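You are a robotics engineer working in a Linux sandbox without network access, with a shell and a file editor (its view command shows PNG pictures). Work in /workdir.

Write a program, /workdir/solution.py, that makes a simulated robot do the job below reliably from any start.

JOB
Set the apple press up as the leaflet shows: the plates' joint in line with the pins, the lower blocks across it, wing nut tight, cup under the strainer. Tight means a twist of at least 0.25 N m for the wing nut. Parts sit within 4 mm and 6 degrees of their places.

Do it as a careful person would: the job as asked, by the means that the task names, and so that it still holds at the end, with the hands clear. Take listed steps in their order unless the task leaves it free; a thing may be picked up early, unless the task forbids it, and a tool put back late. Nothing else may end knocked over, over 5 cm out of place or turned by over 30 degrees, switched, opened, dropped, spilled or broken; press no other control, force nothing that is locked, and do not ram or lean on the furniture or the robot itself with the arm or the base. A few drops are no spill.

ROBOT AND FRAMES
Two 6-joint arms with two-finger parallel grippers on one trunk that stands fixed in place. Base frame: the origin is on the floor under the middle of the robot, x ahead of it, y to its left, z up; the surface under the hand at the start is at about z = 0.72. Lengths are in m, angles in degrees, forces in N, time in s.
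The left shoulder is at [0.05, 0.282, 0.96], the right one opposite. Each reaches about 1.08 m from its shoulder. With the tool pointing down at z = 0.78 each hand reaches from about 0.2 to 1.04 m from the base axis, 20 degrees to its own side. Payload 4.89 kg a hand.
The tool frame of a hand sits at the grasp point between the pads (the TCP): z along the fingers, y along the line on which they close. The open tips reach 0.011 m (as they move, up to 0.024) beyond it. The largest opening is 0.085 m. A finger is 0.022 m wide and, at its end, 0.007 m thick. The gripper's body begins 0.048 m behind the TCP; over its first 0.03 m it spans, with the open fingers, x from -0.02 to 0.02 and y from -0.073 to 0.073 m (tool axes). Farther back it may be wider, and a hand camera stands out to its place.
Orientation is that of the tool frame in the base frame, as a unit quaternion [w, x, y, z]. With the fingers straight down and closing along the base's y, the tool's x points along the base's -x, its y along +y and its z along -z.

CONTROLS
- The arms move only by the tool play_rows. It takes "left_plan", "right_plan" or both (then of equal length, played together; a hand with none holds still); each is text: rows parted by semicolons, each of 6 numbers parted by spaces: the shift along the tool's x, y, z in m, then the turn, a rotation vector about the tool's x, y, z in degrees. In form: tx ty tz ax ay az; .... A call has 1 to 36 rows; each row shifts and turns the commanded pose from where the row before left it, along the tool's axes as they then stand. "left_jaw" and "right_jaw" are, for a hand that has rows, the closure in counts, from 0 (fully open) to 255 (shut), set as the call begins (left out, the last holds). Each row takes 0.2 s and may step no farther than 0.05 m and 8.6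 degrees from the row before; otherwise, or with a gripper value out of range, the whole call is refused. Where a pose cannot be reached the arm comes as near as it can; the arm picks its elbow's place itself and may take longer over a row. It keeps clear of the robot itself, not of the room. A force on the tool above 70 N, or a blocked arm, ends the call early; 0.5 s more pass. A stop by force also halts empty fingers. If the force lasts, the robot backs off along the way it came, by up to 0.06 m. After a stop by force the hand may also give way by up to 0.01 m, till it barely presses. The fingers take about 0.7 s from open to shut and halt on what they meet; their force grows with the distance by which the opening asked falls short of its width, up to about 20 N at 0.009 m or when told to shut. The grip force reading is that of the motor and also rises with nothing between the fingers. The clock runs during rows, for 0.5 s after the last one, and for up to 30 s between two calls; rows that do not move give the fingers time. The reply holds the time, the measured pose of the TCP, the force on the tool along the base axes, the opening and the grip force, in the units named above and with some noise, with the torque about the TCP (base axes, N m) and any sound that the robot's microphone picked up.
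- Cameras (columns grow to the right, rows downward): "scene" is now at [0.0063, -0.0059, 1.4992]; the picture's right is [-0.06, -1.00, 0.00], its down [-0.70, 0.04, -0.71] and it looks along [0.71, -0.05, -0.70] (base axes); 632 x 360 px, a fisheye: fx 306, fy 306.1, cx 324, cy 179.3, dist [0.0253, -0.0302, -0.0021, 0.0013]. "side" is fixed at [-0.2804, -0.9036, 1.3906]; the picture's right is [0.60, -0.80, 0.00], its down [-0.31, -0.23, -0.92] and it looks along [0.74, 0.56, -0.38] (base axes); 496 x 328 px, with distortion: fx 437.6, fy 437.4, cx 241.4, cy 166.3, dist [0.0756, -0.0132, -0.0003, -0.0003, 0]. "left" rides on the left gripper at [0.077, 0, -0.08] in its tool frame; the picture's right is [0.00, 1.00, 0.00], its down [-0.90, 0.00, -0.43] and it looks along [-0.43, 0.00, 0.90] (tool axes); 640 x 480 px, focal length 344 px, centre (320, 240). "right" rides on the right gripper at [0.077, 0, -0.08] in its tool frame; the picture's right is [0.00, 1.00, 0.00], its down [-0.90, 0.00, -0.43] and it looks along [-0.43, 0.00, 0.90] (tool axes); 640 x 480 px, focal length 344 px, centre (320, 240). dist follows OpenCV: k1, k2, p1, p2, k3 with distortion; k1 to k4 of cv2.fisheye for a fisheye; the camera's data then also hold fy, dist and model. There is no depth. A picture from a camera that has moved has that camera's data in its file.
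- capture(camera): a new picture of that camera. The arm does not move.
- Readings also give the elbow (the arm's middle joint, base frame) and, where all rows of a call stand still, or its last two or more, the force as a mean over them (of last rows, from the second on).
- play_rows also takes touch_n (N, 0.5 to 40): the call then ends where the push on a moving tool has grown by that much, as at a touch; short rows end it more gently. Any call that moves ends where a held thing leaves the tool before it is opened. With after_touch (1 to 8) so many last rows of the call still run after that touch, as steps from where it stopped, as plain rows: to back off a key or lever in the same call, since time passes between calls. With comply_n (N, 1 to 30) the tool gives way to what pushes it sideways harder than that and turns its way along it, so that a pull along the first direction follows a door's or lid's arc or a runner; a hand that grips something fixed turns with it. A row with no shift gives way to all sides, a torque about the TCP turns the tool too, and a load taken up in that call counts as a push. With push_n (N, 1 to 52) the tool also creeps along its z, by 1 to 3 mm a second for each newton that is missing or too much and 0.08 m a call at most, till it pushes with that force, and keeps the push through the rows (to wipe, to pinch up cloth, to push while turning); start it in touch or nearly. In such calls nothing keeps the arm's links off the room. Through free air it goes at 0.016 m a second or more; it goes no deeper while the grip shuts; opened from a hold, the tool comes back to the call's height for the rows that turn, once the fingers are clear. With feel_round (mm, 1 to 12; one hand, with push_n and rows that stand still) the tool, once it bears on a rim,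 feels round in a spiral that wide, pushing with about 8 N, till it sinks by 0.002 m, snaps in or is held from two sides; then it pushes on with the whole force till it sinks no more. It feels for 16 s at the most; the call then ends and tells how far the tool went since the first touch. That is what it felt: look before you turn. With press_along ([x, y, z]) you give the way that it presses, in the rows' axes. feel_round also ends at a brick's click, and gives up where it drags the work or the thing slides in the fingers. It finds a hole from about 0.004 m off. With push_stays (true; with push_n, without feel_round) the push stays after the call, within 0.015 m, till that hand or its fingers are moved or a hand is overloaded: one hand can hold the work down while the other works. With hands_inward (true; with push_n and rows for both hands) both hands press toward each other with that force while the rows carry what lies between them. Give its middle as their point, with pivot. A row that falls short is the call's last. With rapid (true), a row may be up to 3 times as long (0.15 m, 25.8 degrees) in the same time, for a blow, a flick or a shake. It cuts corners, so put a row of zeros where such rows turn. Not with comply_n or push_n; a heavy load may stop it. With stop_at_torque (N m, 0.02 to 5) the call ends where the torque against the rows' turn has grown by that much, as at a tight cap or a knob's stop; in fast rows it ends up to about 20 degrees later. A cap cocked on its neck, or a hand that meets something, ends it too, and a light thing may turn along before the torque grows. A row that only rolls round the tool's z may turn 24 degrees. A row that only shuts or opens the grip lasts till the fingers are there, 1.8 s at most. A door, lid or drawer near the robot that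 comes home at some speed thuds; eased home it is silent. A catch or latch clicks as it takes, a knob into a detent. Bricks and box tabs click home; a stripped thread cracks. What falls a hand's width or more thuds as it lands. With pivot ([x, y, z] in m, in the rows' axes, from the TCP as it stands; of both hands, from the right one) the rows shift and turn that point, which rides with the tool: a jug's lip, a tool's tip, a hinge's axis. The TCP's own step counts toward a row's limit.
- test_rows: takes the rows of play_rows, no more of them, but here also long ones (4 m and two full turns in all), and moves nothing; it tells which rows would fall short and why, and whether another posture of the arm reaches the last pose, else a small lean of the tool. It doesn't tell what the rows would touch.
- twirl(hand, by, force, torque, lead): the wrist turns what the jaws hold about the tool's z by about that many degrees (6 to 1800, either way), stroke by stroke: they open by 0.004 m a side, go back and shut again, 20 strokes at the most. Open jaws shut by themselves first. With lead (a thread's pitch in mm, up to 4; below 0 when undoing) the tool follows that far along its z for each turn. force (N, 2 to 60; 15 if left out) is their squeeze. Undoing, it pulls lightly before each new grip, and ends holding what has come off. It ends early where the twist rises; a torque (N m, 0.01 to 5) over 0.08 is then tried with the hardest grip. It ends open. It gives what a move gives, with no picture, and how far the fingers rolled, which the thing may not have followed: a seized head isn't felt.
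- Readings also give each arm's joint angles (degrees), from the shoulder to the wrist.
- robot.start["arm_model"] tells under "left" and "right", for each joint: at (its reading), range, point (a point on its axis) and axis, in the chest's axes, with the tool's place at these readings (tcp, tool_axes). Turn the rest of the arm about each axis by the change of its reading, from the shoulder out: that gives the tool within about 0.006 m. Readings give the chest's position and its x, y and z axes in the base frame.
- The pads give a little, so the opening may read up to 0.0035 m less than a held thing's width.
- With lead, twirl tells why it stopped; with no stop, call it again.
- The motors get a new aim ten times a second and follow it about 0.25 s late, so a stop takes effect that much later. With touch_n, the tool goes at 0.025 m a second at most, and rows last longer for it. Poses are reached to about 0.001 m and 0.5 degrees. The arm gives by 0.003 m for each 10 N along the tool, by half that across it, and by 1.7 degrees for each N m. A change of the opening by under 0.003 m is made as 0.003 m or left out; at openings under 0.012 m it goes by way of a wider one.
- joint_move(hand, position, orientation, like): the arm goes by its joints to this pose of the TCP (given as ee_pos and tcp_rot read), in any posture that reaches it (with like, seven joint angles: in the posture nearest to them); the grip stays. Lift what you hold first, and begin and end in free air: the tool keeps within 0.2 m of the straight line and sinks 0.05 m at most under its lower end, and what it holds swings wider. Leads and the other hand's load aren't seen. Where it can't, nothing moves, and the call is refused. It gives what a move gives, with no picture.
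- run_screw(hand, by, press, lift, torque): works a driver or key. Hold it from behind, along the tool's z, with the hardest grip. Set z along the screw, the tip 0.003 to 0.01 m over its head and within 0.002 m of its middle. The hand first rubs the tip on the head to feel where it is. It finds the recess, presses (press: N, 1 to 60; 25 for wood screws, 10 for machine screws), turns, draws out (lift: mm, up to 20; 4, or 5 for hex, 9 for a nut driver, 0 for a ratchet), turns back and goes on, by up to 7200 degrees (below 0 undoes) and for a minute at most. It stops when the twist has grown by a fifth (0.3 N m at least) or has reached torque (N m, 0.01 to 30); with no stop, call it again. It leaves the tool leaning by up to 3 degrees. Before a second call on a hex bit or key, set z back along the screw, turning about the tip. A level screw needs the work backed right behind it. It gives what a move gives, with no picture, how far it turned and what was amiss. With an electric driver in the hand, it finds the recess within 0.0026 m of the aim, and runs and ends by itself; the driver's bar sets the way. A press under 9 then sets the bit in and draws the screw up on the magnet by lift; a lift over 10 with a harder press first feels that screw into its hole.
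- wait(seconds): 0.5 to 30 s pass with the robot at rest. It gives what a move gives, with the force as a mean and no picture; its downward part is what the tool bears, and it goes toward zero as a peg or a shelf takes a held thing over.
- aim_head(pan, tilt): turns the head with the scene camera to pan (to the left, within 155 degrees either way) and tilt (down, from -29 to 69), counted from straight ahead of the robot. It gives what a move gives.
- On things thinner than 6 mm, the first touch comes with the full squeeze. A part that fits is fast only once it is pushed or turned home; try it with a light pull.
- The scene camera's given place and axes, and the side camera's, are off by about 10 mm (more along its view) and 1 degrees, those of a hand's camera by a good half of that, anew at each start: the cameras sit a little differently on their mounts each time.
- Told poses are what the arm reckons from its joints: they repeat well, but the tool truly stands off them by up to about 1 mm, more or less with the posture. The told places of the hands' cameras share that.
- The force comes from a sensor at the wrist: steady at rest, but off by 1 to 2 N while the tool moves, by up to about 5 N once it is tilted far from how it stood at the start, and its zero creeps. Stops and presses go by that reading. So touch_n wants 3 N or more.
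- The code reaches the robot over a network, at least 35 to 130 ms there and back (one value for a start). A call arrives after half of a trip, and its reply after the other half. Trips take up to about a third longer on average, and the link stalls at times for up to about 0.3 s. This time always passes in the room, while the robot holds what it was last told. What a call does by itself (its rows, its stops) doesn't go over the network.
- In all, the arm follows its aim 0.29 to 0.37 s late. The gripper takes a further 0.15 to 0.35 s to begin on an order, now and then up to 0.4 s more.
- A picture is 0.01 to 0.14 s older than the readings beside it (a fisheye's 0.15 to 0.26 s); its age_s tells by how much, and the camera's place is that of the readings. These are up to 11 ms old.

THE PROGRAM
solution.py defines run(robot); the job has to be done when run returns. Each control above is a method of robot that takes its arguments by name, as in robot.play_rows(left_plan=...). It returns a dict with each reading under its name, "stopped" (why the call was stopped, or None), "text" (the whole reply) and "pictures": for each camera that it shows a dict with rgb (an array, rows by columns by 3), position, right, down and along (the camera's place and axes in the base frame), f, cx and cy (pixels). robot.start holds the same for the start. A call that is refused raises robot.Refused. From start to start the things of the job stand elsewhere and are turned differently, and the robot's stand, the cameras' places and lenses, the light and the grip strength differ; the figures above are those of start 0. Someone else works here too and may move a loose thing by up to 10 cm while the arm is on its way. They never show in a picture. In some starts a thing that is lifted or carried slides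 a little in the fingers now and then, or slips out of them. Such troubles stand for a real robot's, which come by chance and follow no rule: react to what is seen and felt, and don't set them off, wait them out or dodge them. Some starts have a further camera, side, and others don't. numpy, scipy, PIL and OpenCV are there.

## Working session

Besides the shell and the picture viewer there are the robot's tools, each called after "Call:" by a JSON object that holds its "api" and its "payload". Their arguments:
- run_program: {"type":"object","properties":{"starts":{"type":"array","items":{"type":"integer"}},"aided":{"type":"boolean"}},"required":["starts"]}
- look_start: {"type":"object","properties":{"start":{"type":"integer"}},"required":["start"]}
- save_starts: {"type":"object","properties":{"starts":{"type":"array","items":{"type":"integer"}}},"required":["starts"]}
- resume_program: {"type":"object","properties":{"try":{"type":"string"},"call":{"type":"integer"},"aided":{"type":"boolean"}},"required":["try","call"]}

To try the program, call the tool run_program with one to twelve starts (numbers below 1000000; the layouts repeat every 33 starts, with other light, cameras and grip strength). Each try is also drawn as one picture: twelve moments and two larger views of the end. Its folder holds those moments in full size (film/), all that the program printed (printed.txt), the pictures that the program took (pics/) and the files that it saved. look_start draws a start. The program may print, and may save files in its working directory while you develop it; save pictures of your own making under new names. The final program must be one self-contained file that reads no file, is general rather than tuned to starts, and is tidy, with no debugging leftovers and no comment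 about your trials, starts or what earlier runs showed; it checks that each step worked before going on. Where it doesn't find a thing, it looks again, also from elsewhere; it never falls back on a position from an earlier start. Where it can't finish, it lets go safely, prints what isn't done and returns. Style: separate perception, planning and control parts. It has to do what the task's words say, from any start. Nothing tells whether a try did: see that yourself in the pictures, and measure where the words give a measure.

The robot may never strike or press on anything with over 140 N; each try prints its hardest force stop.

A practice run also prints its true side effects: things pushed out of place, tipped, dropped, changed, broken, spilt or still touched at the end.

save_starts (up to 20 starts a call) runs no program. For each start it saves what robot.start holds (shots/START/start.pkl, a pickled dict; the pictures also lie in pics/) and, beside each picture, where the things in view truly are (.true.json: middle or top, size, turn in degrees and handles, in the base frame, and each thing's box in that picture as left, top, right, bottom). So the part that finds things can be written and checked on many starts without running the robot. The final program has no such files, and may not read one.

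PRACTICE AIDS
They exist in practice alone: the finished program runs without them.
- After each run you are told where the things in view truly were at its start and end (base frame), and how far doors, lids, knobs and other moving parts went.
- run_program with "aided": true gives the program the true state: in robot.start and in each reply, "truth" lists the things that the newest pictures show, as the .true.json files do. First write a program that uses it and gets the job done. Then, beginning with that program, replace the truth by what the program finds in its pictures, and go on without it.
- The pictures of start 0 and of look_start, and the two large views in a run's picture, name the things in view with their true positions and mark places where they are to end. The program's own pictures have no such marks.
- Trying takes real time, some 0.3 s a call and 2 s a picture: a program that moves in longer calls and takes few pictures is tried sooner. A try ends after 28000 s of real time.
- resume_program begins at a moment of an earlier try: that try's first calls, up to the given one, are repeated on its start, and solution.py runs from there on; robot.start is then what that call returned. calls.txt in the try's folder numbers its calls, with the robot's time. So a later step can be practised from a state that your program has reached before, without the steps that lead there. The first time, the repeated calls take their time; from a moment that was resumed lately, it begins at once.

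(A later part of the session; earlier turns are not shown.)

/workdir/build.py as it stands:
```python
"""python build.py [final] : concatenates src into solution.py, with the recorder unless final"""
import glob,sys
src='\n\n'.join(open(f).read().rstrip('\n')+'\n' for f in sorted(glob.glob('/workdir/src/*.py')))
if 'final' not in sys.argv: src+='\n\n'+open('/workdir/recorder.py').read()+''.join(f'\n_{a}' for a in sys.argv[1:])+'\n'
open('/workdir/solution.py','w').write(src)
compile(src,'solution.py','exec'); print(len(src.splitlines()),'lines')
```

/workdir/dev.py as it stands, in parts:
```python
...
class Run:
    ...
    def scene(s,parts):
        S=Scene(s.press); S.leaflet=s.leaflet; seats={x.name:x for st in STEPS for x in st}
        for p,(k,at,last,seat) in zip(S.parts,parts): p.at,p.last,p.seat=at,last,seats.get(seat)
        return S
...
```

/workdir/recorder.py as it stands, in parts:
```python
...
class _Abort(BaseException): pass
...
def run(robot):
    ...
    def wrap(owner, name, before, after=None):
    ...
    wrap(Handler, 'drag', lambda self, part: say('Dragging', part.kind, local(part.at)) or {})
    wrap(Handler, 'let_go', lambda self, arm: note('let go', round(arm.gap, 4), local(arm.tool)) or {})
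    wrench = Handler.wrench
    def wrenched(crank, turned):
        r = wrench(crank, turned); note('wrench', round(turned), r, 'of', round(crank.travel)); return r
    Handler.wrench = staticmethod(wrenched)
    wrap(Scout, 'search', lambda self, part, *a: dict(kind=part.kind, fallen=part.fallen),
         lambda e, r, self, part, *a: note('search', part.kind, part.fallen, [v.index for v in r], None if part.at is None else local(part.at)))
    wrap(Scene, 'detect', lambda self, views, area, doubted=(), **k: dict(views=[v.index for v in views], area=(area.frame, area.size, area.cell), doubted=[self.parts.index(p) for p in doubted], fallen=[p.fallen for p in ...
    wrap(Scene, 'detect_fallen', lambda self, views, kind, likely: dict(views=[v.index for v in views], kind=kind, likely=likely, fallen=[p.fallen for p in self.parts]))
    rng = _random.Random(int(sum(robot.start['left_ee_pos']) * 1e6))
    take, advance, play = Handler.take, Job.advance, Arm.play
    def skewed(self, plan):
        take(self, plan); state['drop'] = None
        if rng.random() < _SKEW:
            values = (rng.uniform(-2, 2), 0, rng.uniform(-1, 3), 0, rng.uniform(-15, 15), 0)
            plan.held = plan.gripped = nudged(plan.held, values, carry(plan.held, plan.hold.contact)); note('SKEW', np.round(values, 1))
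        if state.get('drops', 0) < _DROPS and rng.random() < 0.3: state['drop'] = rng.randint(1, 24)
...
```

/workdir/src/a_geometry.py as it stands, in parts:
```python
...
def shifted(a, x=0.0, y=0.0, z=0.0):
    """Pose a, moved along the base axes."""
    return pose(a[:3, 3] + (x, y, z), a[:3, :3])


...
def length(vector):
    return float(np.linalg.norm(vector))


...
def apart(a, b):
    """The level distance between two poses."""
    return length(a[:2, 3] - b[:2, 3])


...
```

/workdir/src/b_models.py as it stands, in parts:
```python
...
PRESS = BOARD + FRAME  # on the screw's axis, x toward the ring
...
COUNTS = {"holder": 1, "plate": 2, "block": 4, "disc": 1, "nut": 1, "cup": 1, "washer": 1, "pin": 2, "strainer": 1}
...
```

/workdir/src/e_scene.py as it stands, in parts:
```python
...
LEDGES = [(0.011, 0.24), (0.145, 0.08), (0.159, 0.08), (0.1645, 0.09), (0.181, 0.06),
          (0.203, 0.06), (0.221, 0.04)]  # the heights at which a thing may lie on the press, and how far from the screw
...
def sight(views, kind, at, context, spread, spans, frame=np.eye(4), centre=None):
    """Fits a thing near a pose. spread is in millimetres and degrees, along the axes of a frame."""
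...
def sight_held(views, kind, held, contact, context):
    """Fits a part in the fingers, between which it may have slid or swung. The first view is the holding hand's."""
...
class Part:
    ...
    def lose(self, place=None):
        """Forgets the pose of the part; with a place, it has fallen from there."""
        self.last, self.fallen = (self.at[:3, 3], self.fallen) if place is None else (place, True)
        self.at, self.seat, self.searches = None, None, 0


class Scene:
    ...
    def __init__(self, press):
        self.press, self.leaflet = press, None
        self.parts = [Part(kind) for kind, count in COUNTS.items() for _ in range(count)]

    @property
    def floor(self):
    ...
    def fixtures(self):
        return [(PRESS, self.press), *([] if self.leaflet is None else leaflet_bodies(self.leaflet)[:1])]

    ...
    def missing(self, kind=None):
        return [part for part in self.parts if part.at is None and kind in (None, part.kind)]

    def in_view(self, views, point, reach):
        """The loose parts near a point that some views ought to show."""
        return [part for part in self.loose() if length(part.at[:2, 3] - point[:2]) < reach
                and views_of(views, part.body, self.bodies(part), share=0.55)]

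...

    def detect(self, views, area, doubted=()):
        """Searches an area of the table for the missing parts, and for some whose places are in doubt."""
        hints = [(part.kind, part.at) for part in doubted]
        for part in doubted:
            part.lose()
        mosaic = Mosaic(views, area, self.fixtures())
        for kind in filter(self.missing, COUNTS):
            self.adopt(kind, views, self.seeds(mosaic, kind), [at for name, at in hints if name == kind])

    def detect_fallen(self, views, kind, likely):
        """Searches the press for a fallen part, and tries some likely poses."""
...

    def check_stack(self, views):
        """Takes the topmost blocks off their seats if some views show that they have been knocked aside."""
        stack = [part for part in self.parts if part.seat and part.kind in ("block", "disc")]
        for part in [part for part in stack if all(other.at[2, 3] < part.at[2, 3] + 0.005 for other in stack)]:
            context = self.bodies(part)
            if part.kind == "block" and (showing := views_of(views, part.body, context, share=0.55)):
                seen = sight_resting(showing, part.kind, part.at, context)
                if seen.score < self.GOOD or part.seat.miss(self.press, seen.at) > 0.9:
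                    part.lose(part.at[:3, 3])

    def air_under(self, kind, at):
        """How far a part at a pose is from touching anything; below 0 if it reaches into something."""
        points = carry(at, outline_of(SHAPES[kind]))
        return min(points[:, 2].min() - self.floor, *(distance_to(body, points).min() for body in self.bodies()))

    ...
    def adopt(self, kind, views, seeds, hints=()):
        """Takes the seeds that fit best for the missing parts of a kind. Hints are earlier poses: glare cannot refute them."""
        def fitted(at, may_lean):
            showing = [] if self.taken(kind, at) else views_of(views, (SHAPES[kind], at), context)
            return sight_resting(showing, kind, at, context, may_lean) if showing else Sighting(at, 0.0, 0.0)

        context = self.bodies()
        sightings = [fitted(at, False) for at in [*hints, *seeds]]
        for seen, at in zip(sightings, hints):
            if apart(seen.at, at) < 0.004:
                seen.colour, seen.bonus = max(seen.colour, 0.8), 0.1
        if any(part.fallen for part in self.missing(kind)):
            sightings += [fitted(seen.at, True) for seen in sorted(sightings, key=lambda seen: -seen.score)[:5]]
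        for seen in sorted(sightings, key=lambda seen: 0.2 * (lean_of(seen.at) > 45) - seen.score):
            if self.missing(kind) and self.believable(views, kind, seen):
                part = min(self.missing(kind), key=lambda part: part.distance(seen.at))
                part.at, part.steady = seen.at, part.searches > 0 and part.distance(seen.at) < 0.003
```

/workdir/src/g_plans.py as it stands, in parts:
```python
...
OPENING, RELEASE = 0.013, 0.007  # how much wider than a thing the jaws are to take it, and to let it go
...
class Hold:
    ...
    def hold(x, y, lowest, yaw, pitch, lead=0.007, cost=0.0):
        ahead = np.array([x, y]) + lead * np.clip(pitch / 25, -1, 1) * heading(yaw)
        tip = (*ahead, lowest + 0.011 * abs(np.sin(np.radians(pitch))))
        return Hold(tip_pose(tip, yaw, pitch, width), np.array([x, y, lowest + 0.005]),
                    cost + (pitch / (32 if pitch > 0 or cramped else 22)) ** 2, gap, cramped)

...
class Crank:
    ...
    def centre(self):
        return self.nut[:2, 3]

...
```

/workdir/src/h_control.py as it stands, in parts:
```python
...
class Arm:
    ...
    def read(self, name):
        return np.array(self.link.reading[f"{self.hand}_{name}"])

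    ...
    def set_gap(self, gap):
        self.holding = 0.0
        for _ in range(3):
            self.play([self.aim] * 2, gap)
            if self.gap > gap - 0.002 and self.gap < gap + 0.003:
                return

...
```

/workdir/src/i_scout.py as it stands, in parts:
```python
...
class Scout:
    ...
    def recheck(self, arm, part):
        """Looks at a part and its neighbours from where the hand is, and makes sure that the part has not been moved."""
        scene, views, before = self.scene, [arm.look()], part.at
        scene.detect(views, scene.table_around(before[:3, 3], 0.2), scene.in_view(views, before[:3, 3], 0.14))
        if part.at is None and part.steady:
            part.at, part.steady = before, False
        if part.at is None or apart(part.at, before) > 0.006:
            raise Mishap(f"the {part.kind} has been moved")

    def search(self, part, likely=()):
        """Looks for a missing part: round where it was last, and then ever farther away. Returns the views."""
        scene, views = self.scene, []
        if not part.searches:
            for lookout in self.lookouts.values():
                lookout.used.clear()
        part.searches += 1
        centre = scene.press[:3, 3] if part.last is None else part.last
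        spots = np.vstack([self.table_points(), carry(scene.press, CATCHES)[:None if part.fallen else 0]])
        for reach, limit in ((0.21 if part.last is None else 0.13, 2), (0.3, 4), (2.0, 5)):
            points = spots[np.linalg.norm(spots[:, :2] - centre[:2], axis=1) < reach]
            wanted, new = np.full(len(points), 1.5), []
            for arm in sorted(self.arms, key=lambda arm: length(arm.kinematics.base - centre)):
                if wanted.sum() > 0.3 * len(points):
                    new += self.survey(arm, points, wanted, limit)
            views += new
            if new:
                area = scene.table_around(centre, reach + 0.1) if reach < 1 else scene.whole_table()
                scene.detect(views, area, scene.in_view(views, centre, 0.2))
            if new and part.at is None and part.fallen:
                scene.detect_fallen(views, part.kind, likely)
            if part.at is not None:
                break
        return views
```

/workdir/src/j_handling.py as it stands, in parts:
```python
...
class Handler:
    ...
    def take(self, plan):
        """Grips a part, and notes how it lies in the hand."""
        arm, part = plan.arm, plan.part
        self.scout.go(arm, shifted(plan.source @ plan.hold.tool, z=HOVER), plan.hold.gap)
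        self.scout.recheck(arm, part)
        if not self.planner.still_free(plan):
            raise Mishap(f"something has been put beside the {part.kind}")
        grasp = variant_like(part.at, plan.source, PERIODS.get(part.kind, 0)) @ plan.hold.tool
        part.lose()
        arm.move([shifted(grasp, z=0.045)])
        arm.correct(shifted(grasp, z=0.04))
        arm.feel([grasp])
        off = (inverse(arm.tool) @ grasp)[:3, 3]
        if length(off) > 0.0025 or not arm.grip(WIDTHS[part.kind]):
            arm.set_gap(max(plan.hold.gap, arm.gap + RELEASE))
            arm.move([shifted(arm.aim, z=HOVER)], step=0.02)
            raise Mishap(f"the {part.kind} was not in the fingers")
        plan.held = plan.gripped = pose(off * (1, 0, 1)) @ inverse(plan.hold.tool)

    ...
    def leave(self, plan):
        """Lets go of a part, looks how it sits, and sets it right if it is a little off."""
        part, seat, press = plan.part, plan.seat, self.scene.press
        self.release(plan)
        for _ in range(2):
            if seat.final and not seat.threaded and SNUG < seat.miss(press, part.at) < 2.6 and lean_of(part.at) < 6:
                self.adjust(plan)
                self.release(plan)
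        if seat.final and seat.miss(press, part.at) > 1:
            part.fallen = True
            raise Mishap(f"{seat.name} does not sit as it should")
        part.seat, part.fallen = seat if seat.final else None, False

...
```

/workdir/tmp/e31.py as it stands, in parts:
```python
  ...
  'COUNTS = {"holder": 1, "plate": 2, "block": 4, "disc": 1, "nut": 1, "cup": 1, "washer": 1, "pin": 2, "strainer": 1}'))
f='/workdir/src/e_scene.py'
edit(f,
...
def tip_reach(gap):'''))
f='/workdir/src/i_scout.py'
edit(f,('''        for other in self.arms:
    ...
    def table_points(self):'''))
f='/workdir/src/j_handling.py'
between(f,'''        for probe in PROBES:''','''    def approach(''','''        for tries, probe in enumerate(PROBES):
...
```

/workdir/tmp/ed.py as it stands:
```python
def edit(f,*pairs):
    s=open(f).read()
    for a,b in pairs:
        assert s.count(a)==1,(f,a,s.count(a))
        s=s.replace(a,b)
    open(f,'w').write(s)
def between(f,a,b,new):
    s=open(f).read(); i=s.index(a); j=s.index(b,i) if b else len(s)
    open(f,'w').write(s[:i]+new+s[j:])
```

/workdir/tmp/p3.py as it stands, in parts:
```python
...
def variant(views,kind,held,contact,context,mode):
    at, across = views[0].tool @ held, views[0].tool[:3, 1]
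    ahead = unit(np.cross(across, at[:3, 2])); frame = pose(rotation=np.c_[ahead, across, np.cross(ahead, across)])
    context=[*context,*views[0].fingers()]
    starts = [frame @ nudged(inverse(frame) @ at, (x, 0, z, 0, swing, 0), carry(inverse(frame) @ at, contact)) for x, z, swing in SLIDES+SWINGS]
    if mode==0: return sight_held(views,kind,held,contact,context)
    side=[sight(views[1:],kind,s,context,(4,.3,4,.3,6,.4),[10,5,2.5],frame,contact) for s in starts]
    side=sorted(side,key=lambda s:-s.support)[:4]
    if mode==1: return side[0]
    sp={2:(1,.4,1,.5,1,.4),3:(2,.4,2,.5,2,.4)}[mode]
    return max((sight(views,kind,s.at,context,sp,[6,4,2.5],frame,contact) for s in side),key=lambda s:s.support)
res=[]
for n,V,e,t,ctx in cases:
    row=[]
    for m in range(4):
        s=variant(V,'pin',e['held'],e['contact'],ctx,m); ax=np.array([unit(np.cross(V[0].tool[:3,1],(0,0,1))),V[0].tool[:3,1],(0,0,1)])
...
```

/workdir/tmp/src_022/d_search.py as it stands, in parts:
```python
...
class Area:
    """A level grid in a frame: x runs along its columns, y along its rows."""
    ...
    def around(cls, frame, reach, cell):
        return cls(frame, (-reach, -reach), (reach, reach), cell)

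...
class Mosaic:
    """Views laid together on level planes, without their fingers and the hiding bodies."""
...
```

```bash
cd /workdir; python - <<'EOF'
s=open('tmp/p3.py').read()
i=s.index('    if mode==0'); j=s.index('res=[]')
s=s[:i]+'''    if mode==0:
        side=[sight(views[1:],kind,s,context,(4,.3,4,.3,6,.4),[10,5,2.5],frame,contact) for s in starts]
        cands=sorted(side,key=lambda s:-s.support)[:2]+[sight_held(views,kind,held,contact,context[:-4])]
        cands=[sight(views,kind,s.at,context,(1,.4,1,.4,.25,.4),[4,2.5],frame,contact) for s in cands]
        return max(cands,key=lambda s:s.support+sight(views[1:],kind,s.at,context,[.001]*6,[2.5],frame,contact).support)
    return sight_held(views+views[1:]*(2*mode),kind,held,contact,context[:-4])
'''+s[j:].replace('range(4)','range(2)')
open('tmp/p4.py','w').write(s)
EOF
time python tmp/p4.py
```

```text
026_start0 63 0.79  -0.9  -0.8   1.3   0.3 | 0.78  -0.9  -0.8   1.3   0.2
026_start0 93 0.83  -0.8   0.8   0.6   0.2 | 0.79  -0.7   0.9   0.7   0.2
026_start10 71 0.83  -0.3   0.1  -0.3   0.6 | 0.83  -0.3   0.1  -0.2   0.6
026_start10 101 0.86  -0.7  -0.5   0.0  -1.0 | 0.79   3.0  -0.4  -0.4   0.4
026_start11 68 0.86  -0.3  -0.4   0.2   0.1 | 0.87  -0.3  -0.4   0.2  -0.1
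026_start11 100 0.84   0.1   0.5   0.9   0.7 | 0.87   0.0   0.5   1.2   0.4
026_start14 66 0.87  -3.5  -1.2   0.5   1.2 | 0.87  -3.5  -1.2   0.4   0.7
026_start14 101 0.83   1.8   0.1  -0.4  -0.0 | 0.83   1.9   0.0  -0.4  -0.2
026_start17 88 0.68  -0.2  -0.4   1.8  -0.3 | 0.72  -0.6  -0.3   1.2  -0.6
026_start17 118 0.68   1.0   0.1   1.7  -1.2 | 0.75   1.0   0.1   1.7  -0.9
026_start17 133 0.75  -0.6  -0.6  -0.3  -4.4 | 0.74  -0.6  -0.5  -0.2  -4.3
026_start18 68 0.79  -1.4   0.7   2.1  -0.4 | 0.84  -1.4   0.7   2.1  -0.5
026_start18 99 0.72  -0.1  -0.6   2.3   0.2 | 0.75  -0.1  -0.6   2.4   0.1
026_start18 121 0.73   0.6  -0.7   2.3   0.3 | 0.77   0.7  -0.7   2.3   0.2
026_start21 68 0.82  -2.4  -0.7   1.4  -0.4 | 0.83  -2.4  -0.7   1.5  -0.6
026_start21 101 0.80  -1.2  -1.0   1.6   0.1 | 0.81  -1.2  -0.9   1.6  -0.1
026_start26 67 0.87   0.8   0.9   0.3   0.5 | 0.87   0.8   0.9   0.3   0.2
026_start26 95 0.86   2.2  -0.3  -0.6   0.5 | 0.87   2.2  -0.3  -0.5   0.6
026_start30 125 0.82  -1.9  -0.6   1.7  -1.1 | 0.80  -1.9  -0.6   1.7  -0.9
026_start30 177 0.70  -0.2  -1.7   1.8  -1.5 | 0.74  -0.4  -1.6   0.9   1.1
026_start31 63 0.77  -0.3   0.1   1.0   0.9 | 0.77  -0.4   0.1   1.0   0.6
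026_start31 93 0.76   1.2   0.5   0.9   0.3 | 0.73   1.3   0.5   1.1   0.4
026_start32 66 0.84  -0.8   0.2  -1.9  -0.2 | 0.85  -0.9   0.1  -1.8  -0.2
026_start32 94 0.89  -0.1  -0.7  -2.0   0.6 | 0.89  -0.1  -0.7  -1.9   0.5
026_start9 59 0.82  -0.8   0.5   1.1   0.5 | 0.83  -0.8   0.5   1.1   0.2
026_start9 128 0.75   0.4  -0.9   1.5   0.0 | 0.77   0.4  -0.9   1.8   0.1
[[ 0.8  -0.32 -0.26  0.76 -0.13]
 [ 0.81 -0.2  -0.24  0.74 -0.07]]
[[0.06 1.21 0.65 1.14 1.07]
 [0.05 1.38 0.63 1.12 0.98]]
real	4m10.110s
user	4m2.521s
sys	0m3.436s
```

```bash
cd /workdir; cat > tmp/e32.py <<'EOF'
from ed import *
f='/workdir/src/e_scene.py'
between(f,'    def detect(self','    def check_stack(','''    def seeds_on_press(self, views, kind):
        """The poses at which some views may show a kind of part lying on the press."""
        seeds = []
        for height, reach in LEDGES:
            above = [solid for solid in PRESS if solid.high > height + 0.03]
            area = Area.around(shifted(self.press, z=height), reach, 0.002)
            seeds += self.seeds(Mosaic(views, area, [(above, self.press), *self.fixtures()[1:]]), kind)
        return [at for at in seeds if abs(self.air_under(kind, at)) < 0.012]

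    def detect(self, views, area, doubted=(), guesses=()):
        """Searches an area of the table for the missing parts, and for some whose places are in doubt.

        guesses are further kinds and poses to try.
        """
        hints = [(part.kind, part.at) for part in doubted]
        for part in doubted:
            part.lose()
        mosaic = Mosaic(views, area, self.fixtures())
        for kind in filter(self.missing, COUNTS):
            seeds = self.seeds(mosaic, kind) + [at for name, at in guesses if name == kind]
            self.adopt(kind, views, seeds, [at for name, at in hints if name == kind])

''')
edit(f,('''        self.parts = [Part(kind) for kind, count in COUNTS.items() for _ in range(count)]
''','''        self.parts = [Part(kind) for kind, count in COUNTS.items() for _ in range(count)]
        self.refuted = []  # the kinds and poses of parts that a hand did not find where they seemed to be
'''),
('''        if any(part.fallen for part in self.missing(kind)):
''','''        for seen in sightings:
            seen.bonus -= 0.12 * sum(name == kind and apart(at, seen.at) < 0.012 for name, at in self.refuted)
        if any(part.fallen for part in self.missing(kind)):
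'''))
s=open(f).read()
a='''        for seen in sightings:
            seen.bonus -= 0.12 * sum(name == kind and apart(at, seen.at) < 0.012 for name, at in self.refuted)
'''
s=s.replace(a,'').replace('''        for seen in sorted(sightings, key=lambda seen: 0.2 *''',a+'''        for seen in sorted(sightings, key=lambda seen: 0.2 *''')
open(f,'w').write(s)
f='/workdir/src/i_scout.py'
edit(f,('''                scene.detect(views, area, scene.in_view(views, centre, 0.2))
            if new and part.at is None and part.fallen:
                scene.detect_fallen(views, part.kind, likely)
''','''                near_press = length(centre[:2] - scene.press[:2, 3]) < reach + 0.2
                guesses = [*likely, *scene.seeds_on_press(views, part.kind)] if part.fallen and near_press else []
                scene.detect(views, area, scene.in_view(views, centre, 0.2), [(part.kind, at) for at in guesses])
'''),
('''        if part.at is None or apart(part.at, before) > 0.006:
''','''        if part.at is None or apart(part.at, before) > 0.006:
            scene.refuted.append((part.kind, before))
'''))
f='/workdir/recorder.py'
edit(f,("lambda self, views, area, doubted=(), **k: dict(views=","lambda self, views, area, doubted=(), guesses=(): dict(guesses=guesses, refuted=list(self.refuted), views="))
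between(f,"    wrap(Scene, 'detect_fallen'","    rng =","")
EOF
cd tmp && python e32.py && cd .. && sed -n '/def adopt/,$p' src/e_scene.py; python build.py SKEW=0.15 DROPS=3
```

```text
    def adopt(self, kind, views, seeds, hints=()):
        """Takes the seeds that fit best for the missing parts of a kind. Hints are earlier poses: glare cannot refute them."""
        def fitted(at, may_lean):
            showing = [] if self.taken(kind, at) else views_of(views, (SHAPES[kind], at), context)
            return sight_resting(showing, kind, at, context, may_lean) if showing else Sighting(at, 0.0, 0.0)

        context = self.bodies()
        sightings = [fitted(at, False) for at in [*hints, *seeds]]
        for seen, at in zip(sightings, hints):
            if apart(seen.at, at) < 0.004:
                seen.colour, seen.bonus = max(seen.colour, 0.8), 0.1
        if any(part.fallen for part in self.missing(kind)):
            sightings += [fitted(seen.at, True) for seen in sorted(sightings, key=lambda seen: -seen.score)[:5]]
        for seen in sightings:
            seen.bonus -= 0.12 * sum(name == kind and apart(at, seen.at) < 0.012 for name, at in self.refuted)
        for seen in sorted(sightings, key=lambda seen: 0.2 * (lean_of(seen.at) > 45) - seen.score):
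            if self.missing(kind) and self.believable(views, kind, seen):
                part = min(self.missing(kind), key=lambda part: part.distance(seen.at))
                part.at, part.steady = seen.at, part.searches > 0 and part.distance(seen.at) < 0.003
2482 lines
```

```bash
cd /workdir; cat > tmp/e33.py <<'EOF'
from ed import *
edit('/workdir/src/e_scene.py',('seen.bonus -= 0.12 *','seen.bonus -= 0.08 *'))
edit('/workdir/src/j_handling.py',('''            arm.set_gap(max(plan.hold.gap, arm.gap + RELEASE))
''','''            self.scene.refuted.append((part.kind, plan.source))
            arm.set_gap(max(plan.hold.gap, arm.gap + RELEASE))
'''))
EOF
cd tmp && python e33.py && cd .. && python build.py SKEW=0.15 DROPS=3
```

```text
2483 lines
```

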